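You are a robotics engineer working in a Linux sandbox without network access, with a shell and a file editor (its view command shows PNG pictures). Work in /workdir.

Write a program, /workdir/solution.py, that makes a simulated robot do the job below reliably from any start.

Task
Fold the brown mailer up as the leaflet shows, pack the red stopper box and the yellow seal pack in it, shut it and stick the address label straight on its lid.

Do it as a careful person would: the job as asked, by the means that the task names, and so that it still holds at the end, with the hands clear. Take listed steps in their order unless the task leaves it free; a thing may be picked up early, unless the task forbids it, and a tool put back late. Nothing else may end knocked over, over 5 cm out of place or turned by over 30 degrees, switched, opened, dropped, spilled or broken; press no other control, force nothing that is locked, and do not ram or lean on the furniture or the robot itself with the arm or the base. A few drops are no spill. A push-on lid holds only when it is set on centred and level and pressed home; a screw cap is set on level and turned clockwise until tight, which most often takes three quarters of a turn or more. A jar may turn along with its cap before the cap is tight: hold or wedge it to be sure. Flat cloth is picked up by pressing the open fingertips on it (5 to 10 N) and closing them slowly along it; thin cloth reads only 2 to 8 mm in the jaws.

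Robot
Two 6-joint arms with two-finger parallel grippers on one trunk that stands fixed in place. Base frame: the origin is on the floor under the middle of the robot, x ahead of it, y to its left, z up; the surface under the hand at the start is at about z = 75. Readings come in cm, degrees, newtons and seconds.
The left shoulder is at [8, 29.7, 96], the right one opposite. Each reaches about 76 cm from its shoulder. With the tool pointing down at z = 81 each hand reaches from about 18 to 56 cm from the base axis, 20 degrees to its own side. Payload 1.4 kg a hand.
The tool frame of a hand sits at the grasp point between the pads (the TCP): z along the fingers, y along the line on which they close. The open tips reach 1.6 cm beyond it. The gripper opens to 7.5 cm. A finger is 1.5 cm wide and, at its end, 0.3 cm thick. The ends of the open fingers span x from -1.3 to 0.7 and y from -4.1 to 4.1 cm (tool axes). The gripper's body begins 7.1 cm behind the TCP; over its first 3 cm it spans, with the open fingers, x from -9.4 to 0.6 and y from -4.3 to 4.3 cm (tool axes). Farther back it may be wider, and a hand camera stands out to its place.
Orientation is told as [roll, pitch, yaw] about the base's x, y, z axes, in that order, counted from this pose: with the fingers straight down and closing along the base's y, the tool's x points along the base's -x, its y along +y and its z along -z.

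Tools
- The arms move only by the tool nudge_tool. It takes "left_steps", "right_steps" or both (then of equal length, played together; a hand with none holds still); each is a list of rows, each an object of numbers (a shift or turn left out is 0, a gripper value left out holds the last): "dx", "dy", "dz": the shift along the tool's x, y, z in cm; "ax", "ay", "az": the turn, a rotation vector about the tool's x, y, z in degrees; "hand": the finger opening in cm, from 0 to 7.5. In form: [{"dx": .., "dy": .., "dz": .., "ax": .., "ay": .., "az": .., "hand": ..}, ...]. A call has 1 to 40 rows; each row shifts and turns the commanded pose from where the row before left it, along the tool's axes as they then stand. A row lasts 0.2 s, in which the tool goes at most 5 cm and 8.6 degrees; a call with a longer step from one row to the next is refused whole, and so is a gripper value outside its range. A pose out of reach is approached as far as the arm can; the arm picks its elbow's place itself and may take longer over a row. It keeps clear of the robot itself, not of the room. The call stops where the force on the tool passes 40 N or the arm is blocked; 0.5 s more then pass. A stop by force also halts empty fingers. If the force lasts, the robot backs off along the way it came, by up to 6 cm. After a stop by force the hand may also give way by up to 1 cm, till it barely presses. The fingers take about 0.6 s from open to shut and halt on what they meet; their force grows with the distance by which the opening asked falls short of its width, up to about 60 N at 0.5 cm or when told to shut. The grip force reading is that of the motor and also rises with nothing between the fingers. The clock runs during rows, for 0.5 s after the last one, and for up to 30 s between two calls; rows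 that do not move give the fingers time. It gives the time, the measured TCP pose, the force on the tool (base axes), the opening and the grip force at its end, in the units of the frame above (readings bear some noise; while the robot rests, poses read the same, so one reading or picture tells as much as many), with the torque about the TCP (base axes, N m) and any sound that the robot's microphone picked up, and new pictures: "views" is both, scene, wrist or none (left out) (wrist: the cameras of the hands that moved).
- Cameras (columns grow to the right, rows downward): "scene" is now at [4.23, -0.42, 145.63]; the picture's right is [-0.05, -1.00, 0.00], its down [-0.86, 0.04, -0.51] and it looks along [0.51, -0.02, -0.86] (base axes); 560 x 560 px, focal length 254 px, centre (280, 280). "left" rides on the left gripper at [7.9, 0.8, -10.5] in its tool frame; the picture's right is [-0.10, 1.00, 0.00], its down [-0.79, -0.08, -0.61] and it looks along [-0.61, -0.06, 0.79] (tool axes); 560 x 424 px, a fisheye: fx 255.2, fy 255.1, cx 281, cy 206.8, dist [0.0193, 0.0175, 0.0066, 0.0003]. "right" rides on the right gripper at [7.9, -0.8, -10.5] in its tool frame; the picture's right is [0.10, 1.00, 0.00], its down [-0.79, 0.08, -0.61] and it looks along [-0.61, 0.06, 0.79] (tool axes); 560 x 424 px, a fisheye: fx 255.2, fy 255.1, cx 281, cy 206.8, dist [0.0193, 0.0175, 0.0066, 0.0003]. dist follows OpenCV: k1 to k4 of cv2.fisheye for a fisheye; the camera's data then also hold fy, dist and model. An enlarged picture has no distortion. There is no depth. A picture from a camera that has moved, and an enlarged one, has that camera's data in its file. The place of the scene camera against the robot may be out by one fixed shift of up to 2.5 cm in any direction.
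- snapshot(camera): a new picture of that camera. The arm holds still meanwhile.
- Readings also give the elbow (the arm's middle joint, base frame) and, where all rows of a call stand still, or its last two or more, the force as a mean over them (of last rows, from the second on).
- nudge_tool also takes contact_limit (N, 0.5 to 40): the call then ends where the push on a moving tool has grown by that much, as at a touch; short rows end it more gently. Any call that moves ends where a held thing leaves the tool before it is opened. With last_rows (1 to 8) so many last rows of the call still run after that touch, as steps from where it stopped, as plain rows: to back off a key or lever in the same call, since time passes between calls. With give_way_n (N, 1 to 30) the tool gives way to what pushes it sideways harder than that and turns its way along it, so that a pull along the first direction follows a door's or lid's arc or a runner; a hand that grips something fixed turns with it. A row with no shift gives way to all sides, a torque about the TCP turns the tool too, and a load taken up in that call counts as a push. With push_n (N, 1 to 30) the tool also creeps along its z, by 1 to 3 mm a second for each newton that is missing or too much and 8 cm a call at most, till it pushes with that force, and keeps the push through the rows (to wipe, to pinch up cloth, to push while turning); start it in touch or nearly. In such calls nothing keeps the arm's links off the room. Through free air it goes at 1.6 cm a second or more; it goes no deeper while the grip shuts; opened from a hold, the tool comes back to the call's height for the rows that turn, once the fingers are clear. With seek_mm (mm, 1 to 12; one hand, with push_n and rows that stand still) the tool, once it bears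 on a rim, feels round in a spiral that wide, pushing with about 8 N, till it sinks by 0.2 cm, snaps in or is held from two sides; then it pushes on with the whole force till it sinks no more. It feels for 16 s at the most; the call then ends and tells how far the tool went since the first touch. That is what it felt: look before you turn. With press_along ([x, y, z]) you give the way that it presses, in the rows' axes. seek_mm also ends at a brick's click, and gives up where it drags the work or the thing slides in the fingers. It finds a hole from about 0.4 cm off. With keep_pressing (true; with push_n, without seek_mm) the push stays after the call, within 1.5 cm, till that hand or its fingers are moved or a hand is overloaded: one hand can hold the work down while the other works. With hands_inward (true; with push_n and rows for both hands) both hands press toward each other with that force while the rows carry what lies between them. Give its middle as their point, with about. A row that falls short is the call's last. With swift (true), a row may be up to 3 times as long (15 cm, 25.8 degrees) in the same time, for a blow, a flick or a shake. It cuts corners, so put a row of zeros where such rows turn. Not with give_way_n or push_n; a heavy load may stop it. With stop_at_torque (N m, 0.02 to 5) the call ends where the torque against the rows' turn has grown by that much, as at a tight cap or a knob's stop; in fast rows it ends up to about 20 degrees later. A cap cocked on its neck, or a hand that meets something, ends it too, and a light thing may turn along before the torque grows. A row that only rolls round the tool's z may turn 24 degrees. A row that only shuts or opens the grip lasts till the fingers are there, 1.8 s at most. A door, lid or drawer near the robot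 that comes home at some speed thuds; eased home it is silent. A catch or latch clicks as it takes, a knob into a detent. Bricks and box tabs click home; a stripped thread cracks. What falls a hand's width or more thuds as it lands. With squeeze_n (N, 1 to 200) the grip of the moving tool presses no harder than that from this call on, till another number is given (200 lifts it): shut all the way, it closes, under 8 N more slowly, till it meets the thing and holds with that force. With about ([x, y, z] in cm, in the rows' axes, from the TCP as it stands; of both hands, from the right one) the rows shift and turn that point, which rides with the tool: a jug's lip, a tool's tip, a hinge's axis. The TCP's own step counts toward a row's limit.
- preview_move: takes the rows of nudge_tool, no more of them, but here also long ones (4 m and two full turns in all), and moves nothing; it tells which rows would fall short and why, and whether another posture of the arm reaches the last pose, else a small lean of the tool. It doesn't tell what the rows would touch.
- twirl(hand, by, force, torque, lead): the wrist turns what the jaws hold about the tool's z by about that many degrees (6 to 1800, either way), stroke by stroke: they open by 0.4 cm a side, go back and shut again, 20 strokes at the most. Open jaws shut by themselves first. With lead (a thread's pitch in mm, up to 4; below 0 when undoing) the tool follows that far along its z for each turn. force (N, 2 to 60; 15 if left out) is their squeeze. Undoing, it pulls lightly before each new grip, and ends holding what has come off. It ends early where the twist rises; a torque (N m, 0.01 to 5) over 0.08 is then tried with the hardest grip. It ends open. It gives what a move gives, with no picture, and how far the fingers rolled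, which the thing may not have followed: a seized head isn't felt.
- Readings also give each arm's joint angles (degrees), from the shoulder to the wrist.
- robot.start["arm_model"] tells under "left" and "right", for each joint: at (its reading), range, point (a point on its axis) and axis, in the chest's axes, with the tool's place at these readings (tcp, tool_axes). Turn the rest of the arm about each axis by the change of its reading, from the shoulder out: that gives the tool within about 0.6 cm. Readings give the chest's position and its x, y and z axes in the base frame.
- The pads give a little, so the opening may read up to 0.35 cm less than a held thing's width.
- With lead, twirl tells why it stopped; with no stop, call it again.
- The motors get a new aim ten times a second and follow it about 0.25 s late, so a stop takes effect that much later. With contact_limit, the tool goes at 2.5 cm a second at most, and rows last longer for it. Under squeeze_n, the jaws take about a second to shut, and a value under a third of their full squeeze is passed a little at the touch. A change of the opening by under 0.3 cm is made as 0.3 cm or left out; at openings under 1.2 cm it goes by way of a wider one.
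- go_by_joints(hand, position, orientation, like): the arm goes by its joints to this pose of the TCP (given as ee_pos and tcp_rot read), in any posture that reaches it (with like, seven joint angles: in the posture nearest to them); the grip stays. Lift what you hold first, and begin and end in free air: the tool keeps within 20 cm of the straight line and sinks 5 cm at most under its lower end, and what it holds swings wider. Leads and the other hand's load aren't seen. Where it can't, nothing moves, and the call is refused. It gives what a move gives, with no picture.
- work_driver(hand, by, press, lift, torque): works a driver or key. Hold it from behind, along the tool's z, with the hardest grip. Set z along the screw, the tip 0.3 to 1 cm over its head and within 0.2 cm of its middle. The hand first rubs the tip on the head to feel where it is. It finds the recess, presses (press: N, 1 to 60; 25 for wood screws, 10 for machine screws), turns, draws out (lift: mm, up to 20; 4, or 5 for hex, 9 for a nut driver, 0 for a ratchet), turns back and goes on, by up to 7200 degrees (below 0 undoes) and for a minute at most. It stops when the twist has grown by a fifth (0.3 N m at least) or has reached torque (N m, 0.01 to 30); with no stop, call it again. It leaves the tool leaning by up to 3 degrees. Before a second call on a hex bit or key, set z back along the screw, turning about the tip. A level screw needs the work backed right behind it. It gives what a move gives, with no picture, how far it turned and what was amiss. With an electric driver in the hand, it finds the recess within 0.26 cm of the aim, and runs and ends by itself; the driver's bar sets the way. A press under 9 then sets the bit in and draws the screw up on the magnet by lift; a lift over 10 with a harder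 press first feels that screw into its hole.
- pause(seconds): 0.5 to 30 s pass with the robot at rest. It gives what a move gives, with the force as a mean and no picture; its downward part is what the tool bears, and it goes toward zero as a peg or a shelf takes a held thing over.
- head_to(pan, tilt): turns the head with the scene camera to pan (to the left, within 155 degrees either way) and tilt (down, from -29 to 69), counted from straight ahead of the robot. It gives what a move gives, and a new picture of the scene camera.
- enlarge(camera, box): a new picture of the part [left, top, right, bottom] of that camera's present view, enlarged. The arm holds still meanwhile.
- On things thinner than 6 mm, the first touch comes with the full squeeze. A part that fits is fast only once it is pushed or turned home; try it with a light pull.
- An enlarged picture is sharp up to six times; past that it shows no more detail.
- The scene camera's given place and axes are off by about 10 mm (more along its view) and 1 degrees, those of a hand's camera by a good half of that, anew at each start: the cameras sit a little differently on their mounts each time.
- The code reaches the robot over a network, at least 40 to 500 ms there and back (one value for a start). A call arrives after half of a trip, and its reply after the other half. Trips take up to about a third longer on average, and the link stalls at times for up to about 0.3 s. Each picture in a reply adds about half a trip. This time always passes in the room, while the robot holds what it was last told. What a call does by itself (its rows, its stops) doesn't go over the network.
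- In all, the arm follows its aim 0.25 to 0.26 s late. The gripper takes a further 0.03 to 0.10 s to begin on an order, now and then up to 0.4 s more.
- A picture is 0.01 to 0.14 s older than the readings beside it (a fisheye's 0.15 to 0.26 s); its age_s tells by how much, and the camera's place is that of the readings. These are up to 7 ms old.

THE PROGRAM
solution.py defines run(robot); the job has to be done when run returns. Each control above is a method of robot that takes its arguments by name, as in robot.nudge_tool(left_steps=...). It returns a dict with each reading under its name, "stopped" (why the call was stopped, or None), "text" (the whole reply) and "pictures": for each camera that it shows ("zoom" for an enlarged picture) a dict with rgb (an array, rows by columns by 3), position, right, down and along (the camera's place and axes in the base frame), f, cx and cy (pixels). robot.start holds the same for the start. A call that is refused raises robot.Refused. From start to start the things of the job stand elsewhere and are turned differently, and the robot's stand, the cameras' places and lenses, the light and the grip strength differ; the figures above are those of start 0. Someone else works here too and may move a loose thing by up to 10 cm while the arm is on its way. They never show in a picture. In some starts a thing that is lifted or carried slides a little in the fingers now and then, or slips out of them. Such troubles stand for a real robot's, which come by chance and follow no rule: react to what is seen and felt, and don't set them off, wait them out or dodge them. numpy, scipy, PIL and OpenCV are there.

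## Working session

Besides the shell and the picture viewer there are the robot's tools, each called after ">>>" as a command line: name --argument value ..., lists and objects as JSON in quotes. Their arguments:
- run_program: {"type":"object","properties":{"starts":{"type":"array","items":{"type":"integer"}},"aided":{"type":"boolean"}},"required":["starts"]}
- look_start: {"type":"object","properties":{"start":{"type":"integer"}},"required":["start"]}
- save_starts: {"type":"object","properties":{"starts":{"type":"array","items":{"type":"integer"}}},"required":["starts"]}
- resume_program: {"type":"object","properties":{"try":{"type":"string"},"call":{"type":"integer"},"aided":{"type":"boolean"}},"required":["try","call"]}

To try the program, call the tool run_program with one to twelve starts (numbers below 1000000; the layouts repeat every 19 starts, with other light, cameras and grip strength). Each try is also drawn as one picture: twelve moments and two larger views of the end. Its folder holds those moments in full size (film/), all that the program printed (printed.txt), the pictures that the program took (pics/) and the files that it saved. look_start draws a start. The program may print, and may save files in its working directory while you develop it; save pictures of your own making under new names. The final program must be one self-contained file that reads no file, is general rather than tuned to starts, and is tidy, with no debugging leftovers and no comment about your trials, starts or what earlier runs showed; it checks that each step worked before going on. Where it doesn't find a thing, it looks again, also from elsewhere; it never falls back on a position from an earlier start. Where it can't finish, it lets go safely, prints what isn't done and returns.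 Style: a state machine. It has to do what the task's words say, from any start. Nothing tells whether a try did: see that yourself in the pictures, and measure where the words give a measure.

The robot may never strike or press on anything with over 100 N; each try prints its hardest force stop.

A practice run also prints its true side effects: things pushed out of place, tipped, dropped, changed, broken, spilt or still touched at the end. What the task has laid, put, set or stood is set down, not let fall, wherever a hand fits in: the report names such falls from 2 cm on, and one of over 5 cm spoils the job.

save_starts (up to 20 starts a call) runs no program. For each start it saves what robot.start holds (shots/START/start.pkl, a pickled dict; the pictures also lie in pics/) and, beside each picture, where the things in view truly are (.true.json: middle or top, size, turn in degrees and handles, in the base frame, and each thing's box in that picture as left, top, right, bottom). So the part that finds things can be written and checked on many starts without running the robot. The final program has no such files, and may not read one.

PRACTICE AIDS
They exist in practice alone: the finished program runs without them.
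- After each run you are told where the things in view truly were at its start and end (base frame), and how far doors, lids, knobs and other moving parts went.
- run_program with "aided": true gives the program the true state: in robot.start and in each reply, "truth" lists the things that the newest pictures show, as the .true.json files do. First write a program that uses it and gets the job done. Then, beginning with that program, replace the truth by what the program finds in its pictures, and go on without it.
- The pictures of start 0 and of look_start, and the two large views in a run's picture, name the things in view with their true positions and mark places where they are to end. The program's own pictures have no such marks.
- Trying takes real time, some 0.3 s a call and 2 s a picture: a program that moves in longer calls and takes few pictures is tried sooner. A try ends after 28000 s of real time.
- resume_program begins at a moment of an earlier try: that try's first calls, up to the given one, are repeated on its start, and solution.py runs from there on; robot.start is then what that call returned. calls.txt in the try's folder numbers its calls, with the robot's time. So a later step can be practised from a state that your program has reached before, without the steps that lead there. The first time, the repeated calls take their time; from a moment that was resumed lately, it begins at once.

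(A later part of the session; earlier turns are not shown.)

```bash
cd /workdir/dev; sed -n 1,420p fin/g_job.py
```

```text
def both(crease, value):
    return {f"{hand} {crease}": value for hand in SIDE}


def flap(hand, outer, top, inner):
    return {f"{hand} outer wall": outer, f"{hand} wall top": top, f"{hand} inner wall": inner}


OPEN_BOX = {"front wall": 90, "back wall": 90, **both("front ear", 90), **both("back ear", 90),
            **flap("left", 90, 90, 90), **flap("right", 90, 90, 90)}
UNSEEN = ground((20, -60), (80, 60), 2, FEEDER[2] + 0.5).reshape(-1, 3)


class Bench:
    """What the robot knows of the work before it, and the skills that the steps share."""

    def __init__(self, robot):
        self.arms = Arms(robot)
        self.eyes = Eyes(self.arms)
        self.shape = self.room = self.zone = self.load = self.label = None
        self.items, self.stations, self.unseen, self.attempts, self.moved = {}, {}, {}, [], set()

    @property
    def place(self):
        return vec(*self.shape.origin[:2], heading(self.shape.M[:, 0]))

    def side(self, hand):
        return Side(hand, self.shape.origin, self.shape.M)

    def angle(self, crease):
        return self.shape.angles.get(crease, 0)

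    def card(self):
        return card_points(self.shape.angles)

    def expect(self, angles=(), place=None):
        """Note what a move should have done to the mailer."""
        x, y, yaw = self.place if place is None else place
        self.shape = Shape(vec(x, y, TABLE), turn(EZ, yaw), {**self.shape.angles, **dict(angles)})

    def look(self, ranges=()):
        """See where the mailer is, and how the creases stand that may be anywhere within ranges."""
        ranges, points, fits = dict(ranges), put(self.card(), self.place), []
        low, high = points.min(0), points.max(0)
        for reach in (3, 12):
            view = self.eyes.close((low + high) / 2, (high - low).max() + 3 * reach + 4)
            shape = fit(view, self.shape, ranges, reach)[1]
            fits.append((share_met(view, shape), shape))
            if fits[-1][0] > 0.5:
                break
        share, shape = max(fits, key=lambda result: result[0])
        note("  look", share, vec(*shape.origin[:2], heading(shape.M[:, 0])), *[f"{n} {shape.angles[n]:.0f}" for n in ranges])
        if share < 0.3:
            raise Trouble("the mailer does not look as it should")
        self.expect({name: shape.angles[name] for name in ranges}, vec(*shape.origin[:2], heading(shape.M[:, 0])))

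    def confirm(self):
        """With a hand about to touch it, make sure that the mailer is still where it was."""
        before = self.place
        self.look()
        if not near(self.place, before, (1.2, 1.2, 4)):
            raise Trouble("the mailer has been moved")

    def in_box(self, item):
        return near(self.side("left").local(put(np.zeros(3), item.place)), 0, (5, 8, 1))

    def find(self, name):
        """Look for an item. One that was put in the box and shows nowhere else is hidden by the box's walls."""
        known = self.items.get(name)
        item = known and self.eyes.item_near(name, self.shape, known.place)
        item = item or self.eyes.search(self.eyes.find_item, name, self.shape) or (known and self.in_box(known) and known)
        if not item:
            raise Trouble(f"did not find the {name}")
        self.items[name] = item
        return item

    def obstacles(self, but=None):
        if self.room is None:
            return UNSEEN
        things = [item_points(item) for name, item in self.items.items() if name != but]
        return np.vstack([put(self.card(), self.place), self.room.fixed] + things)

    def travel(self, hand, pose, *more, want=3.0, but=None):
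        self.arms.go(hand, *self.arms.way_to(hand, pose, self.obstacles(but), want), *more)

    def work(self, hand, strokes):
        for speed, way in strokes:
            self.arms.go(hand, *way, speed=speed)

    def reach(self, hand, strokes, confirm=False):
        """Go through free air to where the strokes begin, and make them."""
        (speed, way), *rest = strokes
        if confirm or speed < 3:
            self.travel(hand, way[0])
            if confirm:
                self.confirm()
            self.work(hand, [(speed, way[1:])] * (len(way) > 1) + rest)
        else:
            self.travel(hand, *way)
            self.work(hand, rest)

    def together(self, strokes):
        """Both hands go to where their strokes begin, and make them in step."""
        for hand in SIDE:
            self.travel(hand, strokes[hand][0][1][0])
        self.confirm()
        for (speed, left), (_, right) in zip(strokes["left"], strokes["right"]):
            self.arms.move({"left": left, "right": right}, speed)

    def park(self, *hands):
        for hand in hands or SIDE:
            if np.linalg.norm(self.arms.aim(hand).p - parking(hand).p) > 0.1:
                self.travel(hand, parking(hand))
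            self.arms.anchor(hand)

    def check_hold(self, hand):
        if not 0.08 < self.arms.opening(hand) < 1.5:
            raise Trouble(f"the {hand} hand has no hold on the card")

    def take(self, hand, grip, squeeze=200, confirm=True):
        """Grip an upright part of the mailer from above. Gives the hand's pose."""
        self.reach(hand, [(3, from_above(grip))], confirm)
        self.arms.grip(hand, 0, squeeze)
        self.check_hold(hand)
        return opened(self.arms.pose(hand), 0)

    def release(self, hand, up=8.0, back=0.0):
        """Ease off, open the fingers and draw them away."""
        pose = self.arms.pose(hand)
        self.arms.go(hand, pose, speed=1)
        self.arms.grip(hand, 3)
        self.arms.withdraw(hand, shifted(backed(pose, back), up * EZ), speed=2)

    def lift_off(self, hand, up=9.0):
        pose = self.arms.pose(hand)
        self.arms.withdraw(hand, pose, shifted(pose, up * EZ), speed=2)

    def carry(self, hand, goal):
        aim = self.arms.aim(hand)
        self.arms.go(hand, *[carried(aim, self.place, place) for place in between(self.place, goal)[1:]], speed=1.5)
        self.expect(place=goal)
        self.check_hold(hand)

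    def haul(self, hand, grip, goal, squeeze=200):
        """Take hold of the mailer and slide it to goal. The hand keeps its hold."""
        places = [] if near(self.place, goal, (1, 1, 3)) else self.room.path(self.card(), self.place, goal, hand, grip)
        self.take(hand, grip, squeeze)
        for place in places:
            self.carry(hand, place)
        self.look()
        for _ in range(2):
            if near(self.place, goal, (1, 1, 3)):
                break
            self.carry(hand, goal)
            self.look()

    def haul_by_ear(self, hand, lean, goal):
        """Haul by a back ear. Where that grip is out of reach, another one first brings the mailer nearer."""
        for first, first_lean in [(hand, lean), *itertools.product((hand, OTHER[hand]), (25, 35, 8, 42))]:
            if self.room.allows([Need(first, from_above(ear_grip(self.side(first), first_lean)))]):
                break
        else:
            first, first_lean = hand, lean
        self.haul(first, ear_grip(self.side(first), first_lean), goal)
        if (first, first_lean) != (hand, lean):
            self.release(first)
            if first != hand:
                self.park(first)
            self.haul(hand, ear_grip(self.side(hand), lean), goal)

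    def check_below(self, name, hand):
        """The item as the hand over it sees it. If it does not, the scene camera has to show it there twice."""
        item = self.items[name]
        seen = self.eyes.item_below(hand, name, self.shape, item)
        if not seen and not near(self.unseen.get(name, np.zeros(3)), item.place, (1, 1, 5)):
            self.unseen[name] = item.place
            raise Trouble(f"the {name} is not under the hand")
        return seen or item

    def grasp_for(self, name, choices, hands):
        """A hand and a grasp for an item, but none that has failed where it lies now."""
        item = self.items[name]
        failed = [grasp for place, grasp in self.attempts if near(place[:2], item.place[:2], 1)]
        return find_grasp(self.room, item, self.obstacles(name), [g for g in choices if g not in failed], hands)

    def pick(self, name, hand, grasp):
        above = shifted(taking(grasp, self.items[name].place), HOVER)
        self.attempts.append((self.items[name].place, grasp))
        self.travel(hand, above)
        slack = self.arms.settle(hand, above.p)
        item = self.check_below(name, hand)
        pose = taking(grasp, item.place)
        if apart(shifted(pose, HOVER), above)[0] > 0.4:
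            self.arms.go(hand, shifted(pose, slack + HOVER), speed=1)
            slack = self.arms.settle(hand, pose.p + HOVER)
        self.arms.go(hand, shifted(pose, slack), speed=1)
        if self.arms.pose(hand).p[2] > pose.p[2] + 1.3:
            raise Trouble(f"a finger came down on something beside the {name}")
        self.arms.settle(hand, pose.p, 1)
        self.arms.grip(hand, 0, 25)
        if abs(self.arms.opening(hand) + 0.15 - item.size[1]) > 0.6:
            raise Trouble(f"did not get the {name} squarely")
        self.load = name, hand, grasp
        self.attempts.pop()
        self.arms.withdraw(hand, opened(shifted(pose, 5.5 * EZ), 0), speed=1)

    def check_load(self):
        name, hand, _ = self.load
        if self.arms.opening(hand) < self.items[name].size[1] - 1:
            self.load = None
            raise Trouble(f"the {name} slipped out of the fingers")

    def set_down(self, place, heights, floor=0.0):
        """Lower the carried item onto place, by way of these heights, and open the fingers."""
        name, hand, grasp = self.load
        self.check_load()
        slack = self.arms.settle(hand, setting(grasp, place, heights[0]).p)
        for height in heights[1:]:
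            pose = setting(grasp, place, height)
            self.arms.go(hand, shifted(pose, slack), speed=1)
            if self.arms.pose(hand).p[2] > pose.p[2] + 1.3:
                self.arms.go(hand, setting(grasp, place, heights[0]), speed=1)
                raise Trouble(f"the {name} met something on its way down")
        self.check_load()
        self.arms.settle(hand, setting(grasp, place, floor + 0.05).p, 2)
        self.arms.grip(hand, min(7.5, self.items[name].size[1] + (0.7 if floor else 2)))
        self.items[name], self.load = self.items[name]._replace(place=place), None

    def set_on_table(self, place):
        name, hand, grasp = self.load
        self.travel(hand, setting(grasp, place, 5.5), want=5.5, but=name)
        self.set_down(place, (5.5, 0.7))
        self.arms.withdraw(hand, shifted(self.arms.aim(hand), 5.5 * EZ), speed=1.5)

    def put_aside(self, name, busy):
        """Move an item off the busy points, to where it is easy to take. Tells whether there was a way to."""
        item, other = (self.items[key] for key in sorted(SIZES, key=lambda key: key != name))
        choice = self.grasp_for(name, GRASPS, SIDE)
        box = put(card_points(OPEN_BOX), self.stations["lid"])
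        there = choice and spare_place(self.room, item, other, choice, busy, box)
        note("aside", name, choice, item.place, there and there.place)
        if not there:
            return False
        self.pick(name, *choice)
        self.set_on_table(there.place)
        self.moved.add(name)
        self.park()
        return True

    def clear(self, places):
        """Put aside the items that lie where the mailer will pass."""
        busy = np.vstack([self.zone, sweep(self.card()[::3], [self.place, *places])])
        tree = cKDTree(busy[:, :2])
        for name in SIZES:
            if tree.query(item_points(self.find(name))[:, :2])[0].min() < (0.3 if name in self.moved else 1.5):
                self.put_aside(name, np.vstack([busy, put(FLAT, self.stations["back ears"])]))

    def let_go(self):
        """After trouble: put back what is carried, free the fingers and take the hands away."""
        def free(hand):
            pose, opening = self.arms.pose(hand), self.arms.opening(hand)
            if np.linalg.norm(pose.p - parking(hand).p) > 3:
                self.arms.go(hand, pose, speed=1)
                if opening > 0.015 and not (self.label and hand == "right"):
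                    self.arms.grip(hand, min(7.5, opening + 2))
                self.arms.withdraw(hand, backed(pose, 3), shifted(backed(pose, 5), 4 * EZ), speed=1)

        steps = [lambda: self.load and self.set_on_table(self.items[self.load[0]].place)]
        steps += [functools.partial(step, hand) for step in (free, self.park) for hand in ("right", "left")]
        for step in steps:
            try:
                step()
            except Trouble as trouble:
                print("While letting go:", trouble)
        self.load = None


class Job(Bench):
    """The state machine.

    A state starts with the hands parked. It looks whether its step is done and, if so, gives the next state.
    If not, it does the step and gives itself, so that the result is checked.
    """

    def __init__(self, robot):
        super().__init__(robot)
        self.visits, self.latched = Counter(), set()

    def run(self):
        state = self.survey
        while state:
            self.visits[state] += 1
            note("==", state.__name__, self.visits[state], "t", self.arms.now["time"])
            if self.visits[state] > self.TRIES.get(state.__name__, 6):
                steps = list(self.LEFT_TO_DO)
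                print("Not done:", "; ".join(self.LEFT_TO_DO[step] for step in steps[steps.index(state.__name__):]))
                return
            try:
                self.park()
                state = state()
            except (Trouble, ValueError, IndexError, TypeError, cv2.error) as trouble:
                print(f"Trouble in {state.__name__}: {trouble}")
                note("TROUBLE", trouble, "" if isinstance(trouble, Trouble) else __import__("traceback").format_exc())
                self.let_go()

    TRIES = {"survey": 3, "fold_back_ears": 14, "fold_front_ears": 7, "pack": 10}
    LEFT_TO_DO = {
        "survey": "finding the things", "fold_back_ears": "the back ears", "raise_front_wall": "the front wall",
        "fold_front_ears": "the front ears", "roll_left_side": "the back and left walls",
        "roll_right_side": "the right wall", "pack": "packing", "shut_lid": "shutting the lid", "stick_label": "the label"}

    def survey(self):
        """Find everything, get cameras and hands to agree, and choose where each step is done."""
        self.room = None
        for self.eyes.gaze in GAZES:
            self.eyes.wide()
            self.shape = self.eyes.find_blank()
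            if self.shape:
                break
        else:
            raise Trouble("did not find the flat mailer")
        sightings = {hand: self.sight(hand) for hand in SIDE}
        self.confirm()
        self.expect(place=self.place + self.eyes.calibrate(sightings, self.shape))
        label = self.eyes.search(self.eyes.find_label)
        if label is None:
            raise Trouble("did not find the label")
        self.room = self.eyes.map_room(self.shape, [self.find(name) for name in SIZES], label)
        self.plan()
        return self.fold_back_ears

    def sight(self, hand):
        seen = []
        for spot, lean in POSTURES:
            if len(seen) < 3:
                self.travel(hand, Side.of(hand, np.zeros(3)).tip(spot, lean))
                seen += filter(None, [self.eyes.sight(hand, self.shape)])
        self.park(hand)
        if len(seen) < 2:
            raise Trouble(f"the {hand} hand's camera did not see the mailer")
        return seen

    def plan(self):
        half_done = card_points({**OPEN_BOX, **flap("right", 0, 0, 0)})[::3]
        wishes = {"back ears": ((35, 2, 0), FLAT, both_ears_needs),
                  "front wall": ((43, 2, 0), FLAT, front_wall_needs, FRONT_WALL_WAYS),
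                  "front ears": ((37, 0, 0), FLAT, front_ears_needs),
                  "lid": ((43, 7, 0), card_points(OPEN_BOX)[::3], lid_needs)}
        self.stations = {name: self.room.station(*wish) for name, wish in wishes.items()}
        self.stations["left side"] = self.room.station(self.stations["front ears"] + (3, 0, 0), FLAT, left_side_needs)
        self.stations["right side"] = self.room.station(self.stations["lid"], half_done, right_side_needs)
        note("stations", *self.stations.values())
        scoop = poses_of(side_scoop(Side.of("left", self.stations["left side"])))
        places = [self.stations[name] for name in ("front wall", "front ears", "left side")]
        self.zone = np.vstack([sweep(FLAT, places), put(half_done, self.stations["right side"]),
                               [pose.p + vec(x, 1, 0) for pose in scoop for x in (-1, 2, 5)]])

    def fold_back_ears(self):
        self.look(both("back ear", (0, 110)))
        flat = [hand for hand in SIDE if self.angle(hand + " back ear") < 74]
        if not flat:
            return self.raise_front_wall
        for hand, lean in itertools.product(flat, (4, 14)):
            if self.room.allows(back_ear_needs(hand, lean, self.place)):
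                self.clear([self.place])
                self.fold_back_ear(hand, lean)
                return self.fold_back_ears
        hand, goal = OTHER[flat[0]], self.stations["back ears"]
        if len(flat) == 1 and self.room.allows([Need(hand, from_above(ear_grip(self.side(hand))))]):
            self.clear([goal])
            self.haul(hand, ear_grip(self.side(hand)), goal)
            self.release(hand)
        else:
            pair, goal = shoves(self.room, self.place, goal)[0]
            note("shove", pair, goal)
            self.clear([goal])
            self.together({hand: peg_shove(hand, pair, self.place, goal) for hand in SIDE})
            self.expect(place=goal)
        return self.fold_back_ears

    def fold_back_ear(self, hand, lean):
        ear, holder = hand + " back ear", OTHER[hand]
        self.reach(holder, ear_hold(self.side(holder), lean), confirm=True)
        self.look()
        for drag in (5, 6.5, 8):
            if self.angle(ear) < 8:
                self.reach(hand, ear_lift(self.side(hand), lean, drag))
                self.expect({ear: 10})
                self.look({ear: (0, 35)})
        if self.angle(ear) < 8:
            raise Trouble(f"the {ear} did not come up")
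        self.reach(hand, ear_fold(self.side(hand), lean))
        self.expect({ear: 88})
        self.lift_off(holder)

    def raise_front_wall(self):
        self.look({"front wall": (0, 110)})
        wall, station = self.angle("front wall"), self.stations["front wall"]
        if wall > (84.5 if self.visits[self.raise_front_wall] < 4 else 80):
            return self.fold_front_ears
        hand, lean = self.room.choose(FRONT_WALL_WAYS, front_wall_needs, station)
        holder, flat = OTHER[hand], wall < 28
        if flat or not self.room.allows(wall_fold_needs(hand, self.place)):
            self.clear([station])
            self.haul_by_ear(holder, lean, station)
            if flat:
                self.start_front_wall(hand)
            else:
                self.release(holder)
        self.reach(holder, base_hold(self.side(holder)))
        if not flat:
            self.reach(hand, [(2, [wall_finger(self.side(hand), u, z) for u, z in ((-14.7, 7), (-13.5, 2))])])
        self.look({"front wall": (0, 110)})
        if self.angle("front wall") < 26:
            raise Trouble("the front wall did not come up")
        self.work(hand, wall_fold(self.side(hand), max(36, self.angle("front wall")), wall > 70))
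        self.expect({"front wall": 88, **both("front ear", -20)})
        self.lift_off(holder, 11)
        self.park()
        self.look(both("front ear", (-50, 10)))
```

```bash
cd /workdir/dev; sed -n 420,803p fin/g_job.py
```

```text
        self.look(both("front ear", (-50, 10)))
        return self.raise_front_wall

    def start_front_wall(self, hand):
        """The other hand tips the blank up by its ear, so that a finger gets under the front wall and can bend it."""
        holder = OTHER[hand]
        above, under = wall_scoop(self.side(hand))
        level = self.arms.aim(holder)
        self.reach(hand, [above])
        self.arms.go(holder, nose_up(self.side(holder), level), speed=0.6)
        self.work(hand, [under])
        self.arms.go(holder, shifted(level, self.side(holder).along(-0.5, 0, 0)), speed=0.6)
        self.expect({"front wall": 22}, self.place + (0.7, 0, 0))
        self.release(holder)
        approach, (speed, press) = front_hold(self.side(holder))
        self.reach(holder, [approach])
        self.arms.move({holder: press, hand: wall_prop(self.side(hand))}, speed)
        self.look({"front wall": (0, 45)})
        self.work(hand, wall_start(self.side(hand)))
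        self.expect({"front wall": 38})
        self.lift_off(holder, 4)

    def fold_front_ears(self):
        self.look(both("front ear", (-50, 110)))
        open_ears = [hand for hand in SIDE if self.angle(hand + " front ear") < 70]
        if not open_ears:
            return self.roll_left_side
        hand = open_ears[0]
        ear, holder, station = hand + " front ear", OTHER[hand], self.stations["front ears"]
        self.clear([station])
        self.haul_by_ear(holder, 8, station)
        strokes = front_ear_fold(self.side(hand), max(10, self.angle(ear)))
        self.reach(hand, strokes[:2])
        self.check_hold(hand)
        self.work(hand, strokes[2:])
        self.expect({ear: 86})
        self.release(holder)
        return self.fold_front_ears

    def side_is_done(self, hand, more=()):
        self.look({**dict(more), **flap(hand, (0, 92), (0, 95), (-10, 110))})
        if hand in self.latched and self.angle(hand + " outer wall") > 80:
            self.expect({**flap(hand, 90, 90, 90), hand + " front ear": 90, hand + " back ear": 90})
            return True
        self.latched.discard(hand)
        return False

    def roll_left_side(self):
        if self.side_is_done("left", {"back wall": (0, 95)}):
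            return self.roll_right_side
        self.clear([self.stations["left side"]])
        self.raise_back_wall()
        self.roll_side("left", 15)
        self.release("right")
        return self.roll_left_side

    def raise_back_wall(self):
        """The left hand starts the back wall by its ear; the right one takes over and holds it upright."""
        first = self.angle("back wall") < 22
        if first:
            station = self.stations["front ears"]
            if not near(self.place, station, (1.5, 2.5, 7)):
                self.haul_by_ear("left", 8, station)
                self.release("left")
            side = self.side("left")
            grip = self.take("left", ear_grip(side, -2))
            self.arms.go("left", *[back_wall_at(side, grip, 0, angle) for angle in (0, 15, 38)], speed=0.8)
            self.expect({"back wall": 37})
            self.look({"back wall": (15, 50)})
        side, start = self.side("right"), self.angle("back wall")
        grip = self.take("right", ear_grip(side, start - 36, start), confirm=not first)
        self.arms.go("right", back_wall_at(side, grip, start, start), speed=0.8)
        if first:
            self.release("left", 0, 7)
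            aside = self.arms.aim("left").p + side.along(-3, -10, 3)
            self.arms.withdraw("left", Pose(aside, self.side("left").tool(0, 10, 20)))
        slide, aim = np.clip(self.stations["left side"][0] - self.place[0], 0, 4), 88
        steps = zip(np.linspace(start, aim, 5), np.linspace(0, slide, 5))
        self.arms.go("right", *[back_wall_at(side, grip, start, angle, 4, shift) for angle, shift in steps], speed=0.8)
        self.expect({"back wall": 87}, self.place + (0.8 * slide, 0, 0))
        for tolerance in (1.5, 2, 2.5, 3.5):
            self.check_hold("right")
            self.look({"back wall": (65, 98)})
            if abs(self.angle("back wall") - 88) < tolerance:
                return
            aim += 88 - self.angle("back wall")
            self.arms.go("right", back_wall_at(side, grip, start, aim, 5, slide), speed=0.8)
        raise Trouble("the back wall did not come upright")

    def roll_right_side(self):
        if self.side_is_done("right"):
            self.expect(OPEN_BOX)
            return self.pack
        self.haul("left", wall_grip(self.side("left")), self.stations["right side"], 25)
        self.roll_side("right", 20)
        self.release("left", 7)
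        return self.roll_right_side

    def roll_side(self, hand, tilt):
        """With the other hand holding the mailer: roll a side flap over the ears and seat its tabs."""
        holder, outer, clicks = OTHER[hand], hand + " outer wall", self.arms.clicks
        if self.angle(outer) > 80:
            last = side_roll(self.side(hand))[0][1][-1]
            self.reach(hand, [(1.5, [shifted(last, 7 * EZ), last])])
        else:
            above, under = side_scoop(self.side(hand))
            level, flat = self.arms.aim(holder), self.angle(outer) < 25
            self.reach(hand, [above])
            if flat:
                self.arms.go(holder, leaned(self.side(holder), level, tilt), speed=0.6)
            self.work(hand, [under])
            if flat:
                self.arms.go(holder, level, speed=0.6)
                self.expect({outer: 17})
                self.look({outer: (0, 35)})
            self.work(hand, side_roll(self.side(hand)))
            self.expect({**flap(hand, 90, 92, 55), hand + " front ear": 90, hand + " back ear": 90})
            self.look({hand + " wall top": (0, 100), hand + " inner wall": (0, 100)})
            if self.angle(hand + " wall top") + self.angle(hand + " inner wall") < 70:
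                raise Trouble(f"the {hand} flap did not roll over")
        self.work(hand, side_clinch(self.side(hand)))
        self.expect(flap(hand, 90, 80, 100))
        self.seat_tabs(hand, clicks)
        self.arms.grip(hand, 2.2)
        side = self.side(hand)
        self.arms.go(hand, palm(side, 0, 2.2, 2.5), opened(wall_grip(side), 2.2), speed=1)
        self.arms.withdraw(hand, opened(shifted(wall_grip(side), 7 * EZ), 3), speed=2)
        if self.arms.clicks > clicks:
            self.latched.add(hand)
            self.expect(flap(hand, 90, 90, 90))

    def seat_tabs(self, hand, clicks):
        """Press the wall's top with the jaws lightly shut, till its tabs click into their slots."""
        for force in (13, 16, 20):
            self.look()
            side = self.side(hand)
            self.arms.grip(hand, 0, 5)
            self.arms.go(hand, palm(side, 4), palm(side, force), speed=0.4)
            if self.arms.clicks == clicks:
                rocked = [swung(palm(side, force), side.at(0, 9.5, 7.5), turn(side.M @ EX, a)) for a in (4, -4, 0)]
                self.arms.go(hand, *rocked, speed=0.3)
            if self.arms.clicks > clicks:
                return
            self.arms.go(hand, opened(self.arms.pose(hand), 0), speed=1)
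            self.arms.grip(hand, 0)

    def pack(self):
        self.look()
        if not near(self.place, self.stations["lid"], (2, 2.5, 6)):
            self.haul("left", wall_grip(self.side("left")), self.stations["lid"], 25)
            self.release("left", 7)
            return self.pack
        for name, v in SEATS.items():
            item = self.find(name)
            u_low, v_low, _ = self.side("left").local(put(corners(item.size), item.place)).min(0)
            u_high, v_high, _ = self.side("left").local(put(corners(item.size), item.place)).max(0)
            inside = self.in_box(item)
            note("seat", name, vec(u_low, u_high, v_low, v_high))
            if inside and u_low > -5.4 and -8.2 < v_low and v_high < (8.2 if v > 0 else 0.4):
                continue
            choice = self.grasp_for(name, PACKING, ["left"])
            if choice:
                self.put_in(name, choice[1], v)
            elif inside:
                continue
            elif not self.put_aside(name, put(self.card(), self.place)):
                raise Trouble(f"found no way to take the {name}")
            return self.pack
        return self.shut_lid

    def put_in(self, name, grasp, v):
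        self.pick(name, "left", grasp)
        way = packing_way(grasp, self.place, v)
        self.travel("left", way[0], want=5.5, but=name)
        self.check_load()
        self.look()
        self.arms.go("left", *packing_way(grasp, self.place, v), speed=2)
        self.set_down(vec(*put(vec(0.4, v, 0), self.place)[:2], self.place[2]), (9.2, 5, 1.1), CARD)
        out = shifted(self.arms.aim("left"), self.side("left").along(-1, -0.4 * np.sign(v), 10))
        self.arms.go("left", out, speed=1.2)
        self.arms.withdraw("left", shifted(out, self.side("left").along(-3.5, 16 - v, 2)))

    def shut_lid(self):
        self.look({"lid": (-10, 95), "tuck flap": (-15, 100), **both("lid wing", (-5, 95))})
        lid = self.angle("lid")
        if lid > 84:
            self.expect({"lid": 90, "tuck flap": 90, **both("lid wing", 90)})
            return self.stick_label
        if lid > 58:
            raise Trouble("the tuck flap is outside the front wall")
        if lid < 18 or min(self.angle(hand + " lid wing") for hand in SIDE) < 70:
            self.fold_wings()
        elif lid < 40:
            self.lower_lid()
        if self.angle("lid") < 36:
            raise Trouble("the lid did not stay down")
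        holder = self.side("left")
        self.reach("left", brace(holder))
        self.crease_tuck(holder)
        self.tuck_in(holder)
        return self.shut_lid

    def fold_wings(self):
        lid = max(self.angle("lid"), -4)
        self.together({hand: wing_fold(self.side(hand), min(self.angle(hand + " lid wing"), 65), lid) for hand in SIDE})
        for hand in SIDE:
            self.check_hold(hand)
        self.expect({"lid": 47, "tuck flap": -5, **both("lid wing", 90)})
        self.arms.go("right", wing_grip(self.side("right"), 95, 49, down=5))
        self.leave_wing("left")
        self.lower_lid(held=True)

    def leave_wing(self, hand):
        pose = self.arms.pose(hand)
        self.arms.go(hand, pose)
        self.arms.grip(hand, 1.5)
        self.arms.withdraw(hand, backed(pose, 5.5), speed=1)
        self.arms.withdraw(hand, shifted(self.arms.aim(hand), self.side(hand).along(3, 5, 3)))

    def lower_lid(self, held=False):
        """A fingertip bends the lid down so far that it springs back to half shut."""
        self.look({"lid": (15, 60)})
        side, lid = self.side("left"), self.angle("lid")
        self.reach("left", [(3, [on_lid(side, lid, gap=4), on_lid(side, lid, gap=1)]), (0.6, [on_lid(side, lid, 2.5)])])
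        if held:
            self.leave_wing("right")
        goal, force = 66, 4
        for _ in range(2):
            steps = zip(np.linspace(lid, goal, 4), np.linspace(2.5, force, 4))
            self.arms.go("left", *[on_lid(side, *step) for step in steps], speed=0.8)
            for _ in range(3):
                u, _, z = side.local(self.arms.point("left", LID_TOUCH)) - HINGE
                short = goal - 1 - np.degrees(np.arctan2(-u, z))
                note("lid short", short, force)
                if not 2.5 < short < 30:
                    break
                force += short / 3
                self.arms.go("left", on_lid(side, goal, force), speed=0.5)
            self.arms.go("left", *[on_lid(side, goal, force)] * 3, on_lid(side, goal), on_lid(side, 42, gap=2), speed=1)
            self.expect({"lid": 44, "tuck flap": 0})
            self.look({"lid": (15, 60)})
            side, lid = self.side("left"), self.angle("lid")
            if lid > 41:
                break
            goal += min(10, 47 - lid)

    def braced(self, holder, stroke, pushes):
        """The right hand makes a stroke while the left one pushes back on the lid's hinge."""
        self.arms.move({"right": stroke[1], "left": [bracing(holder, push) for push in pushes]}, stroke[0])

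    def crease_tuck(self, holder):
        self.look({"lid": (30, 58)})
        if self.angle("tuck flap") < 8:
            strokes = tuck_start(self.side("right"), self.angle("lid"), self.angle("tuck flap"))
            self.reach("right", strokes[:2])
            self.check_hold("right")
            self.work("right", strokes[2:])
            self.expect({"lid": 45, "tuck flap": 12})
            self.look({"lid": (30, 58), "tuck flap": (0, 30)})
        for _ in range(3):
            if self.angle("tuck flap") > 42:
                return
            approach, fold, away = tuck_fold(self.side("right"), self.angle("lid"), self.angle("tuck flap"))
            self.reach("right", [approach])
            self.braced(holder, fold, (2.5, 3.5, 4))
            self.braced(holder, away, (2, 1.5))
            self.expect({"lid": 44, "tuck flap": 50})
            self.look({"lid": (25, 62), "tuck flap": (0, 75)})
        if self.angle("tuck flap") <= 42:
            raise Trouble("the tuck flap did not take a crease")

    def tuck_in(self, holder):
        """Push the tuck flap under, take that corner between the fingers and lead it down behind the front wall."""
        side, start, extra = self.side("right"), np.clip(self.angle("lid"), 40, 48), np.zeros(3)

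        def lag(lid):
            """How far the near finger is off its spot on the flap; the force is put right by that."""
            tip = side.local(self.arms.point("right", side.finger(-1, self.arms.opening("right"))))
            off = (tuck_spot(lid) - tip) * (1, 0, 1)
            extra[:] += np.clip(off, -1.5, 1.5) * (1.07, 0, 2.67) * (np.abs(off) > 0.25)
            note("lag", lid, off, extra)
            return off

        def corner(lid, opening, down=0.0):
            force = TUCK_PUSH * slant(lid + TUCKED + 90) + down * slant(lid + 90) + extra
            return near_finger(side, tuck_spot(lid), 32 + (lid - start) / 2, opening, force)

        approach, under = tuck_under(side, self.angle("lid"), self.angle("tuck flap"), start)
        self.reach("right", [approach])
        self.braced(holder, under, np.linspace(2, 4, 6))
        for _ in range(4):
            if lag(start) @ slant(start + TUCKED + 90) < 0.5:
                break
            self.arms.go("right", corner(start, 5.6), speed=0.5)
        else:
            raise Trouble("the tuck flap did not go under the lid")
        span = 3.8 / np.sin(np.radians(122 - start)) + 0.2
        self.arms.go("right", *[corner(start, opening) for opening in (5.2, span + 0.4, span)], speed=0.5)
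        lag(start)
        for step in range(1, 9):
            lid = min(start + 7 * step, 67)
            self.arms.go("right", corner(lid, span, min(3, 1.5 * step)), speed=0.5)
            if lag(lid)[2] > -0.5 and lid == 67:
                break
        over, home = lid_home(side, 67)
        self.braced(holder, over, (1, 0))
        self.work("right", [home])
        self.expect({"lid": 90, "tuck flap": 90})
        self.arms.withdraw("left", bracing(holder, None, 1), bracing(holder, None, 2, 8), speed=1.5)
        self.lift_off("right", 8)

    def stick_label(self):
        self.look({"lid": (60, 95)})
        if self.angle("lid") < 84:
            return self.shut_lid
        (u, v, askew), overlap = self.eyes.label_at(put(vec(0, -1.75, 7.5), self.place), self.shape.M)
        note("on lid", u, v, askew, overlap)
        if overlap > 0.7 and self.visits[self.stick_label] > 1:
            print(f"Done. The label lies {abs(askew):.0f} degrees off straight.")
            return None
        self.label = self.label or self.peel_label()
        lay = label_lay(self.place, self.show_label())
        self.label = None
        self.work("right", lay[:2])
        left = self.side("left")
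        first = dab(left, 2, -0.5)
        self.reach("left", [(3, [shifted(first[0], 4.5 * EZ), first[0]]), (0.6, first[1:])])
        self.work("right", lay[2:])
        self.park("right")
        spots = ((0, -1.75), (-3.2, 0.2), (-3.2, -3.7), (0, -3.7), (3.2, -3.7), (3.2, 0.2))
        self.arms.go("left", first[1], first[0], speed=1)
        for spot in spots:
            above, on, pressing = dab(left, *spot)
            self.arms.go("left", above, speed=2)
            self.arms.go("left", on, pressing, pressing, on, above, speed=0.7)
        self.lift_off("left", 6)
        return self.stick_label

    def peel_label(self):
        """Peel the label off its feeder. Gives how it should sit in the fingers."""
        label = self.eyes.search(self.eyes.find_label)
        if label is None:
            raise Trouble("did not find the label")
        for spare, azimuth, pitch in itertools.product(SPARES, (35, 28, 42, 20, 50), (20, 28, 35, 12)):
            pinch, held = label_pinch(label, azimuth, pitch)
            strokes = label_take(label, pinch)
            poses = poses_of(strokes + label_lay(self.place, held)) + [label_shown(self.place, held)]
            if all(self.room.admits("right", pose, -1.2, spare) for pose in poses):
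                break
        else:
            raise Trouble("cannot reach the label")
        note("label grasp", azimuth, pitch, spare)
        self.reach("right", strokes[:2])
        self.arms.settle("right", pinch.p, 2)
        self.arms.grip("right", 0, 15)
        if self.arms.opening("right") < 0.015:
            self.arms.grip("right", 4.5)
            pinch = label_pinch(label, azimuth, pitch, 3)[0]
            self.arms.settle("right", pinch.p, 2)
            self.arms.grip("right", 0, 15)
        self.work("right", label_take(label, pinch)[2:])
        return held

    def show_label(self):
        """Bring the label over the lid. Gives how it is seen to sit in the fingers."""
        held = self.label
        self.look()
        self.travel("right", label_shown(self.place, held), want=8)
        M = self.arms.pose("right").R @ held.axes
        (u, v, askew), overlap = self.eyes.label_at(self.arms.point("right", TIP) - M @ held.tip, M)
        note("in hand", u, v, askew, overlap)
        seen = overlap > 0.75 and np.hypot(u, v) < 3.5
        if not seen and self.arms.opening("right") < 0.015:
            self.label = None
            raise Trouble("the label is not in the fingers")
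        if not seen:
            return held
        # The label droops, so its picture overstates how deep it sits.
        return Held(held.axes @ turn(EZ, askew), (held.tip - vec(0.6 * u, v, 0)) @ turn(EZ, askew))


def run(robot):
    job = Job(robot)
    job.run()
```

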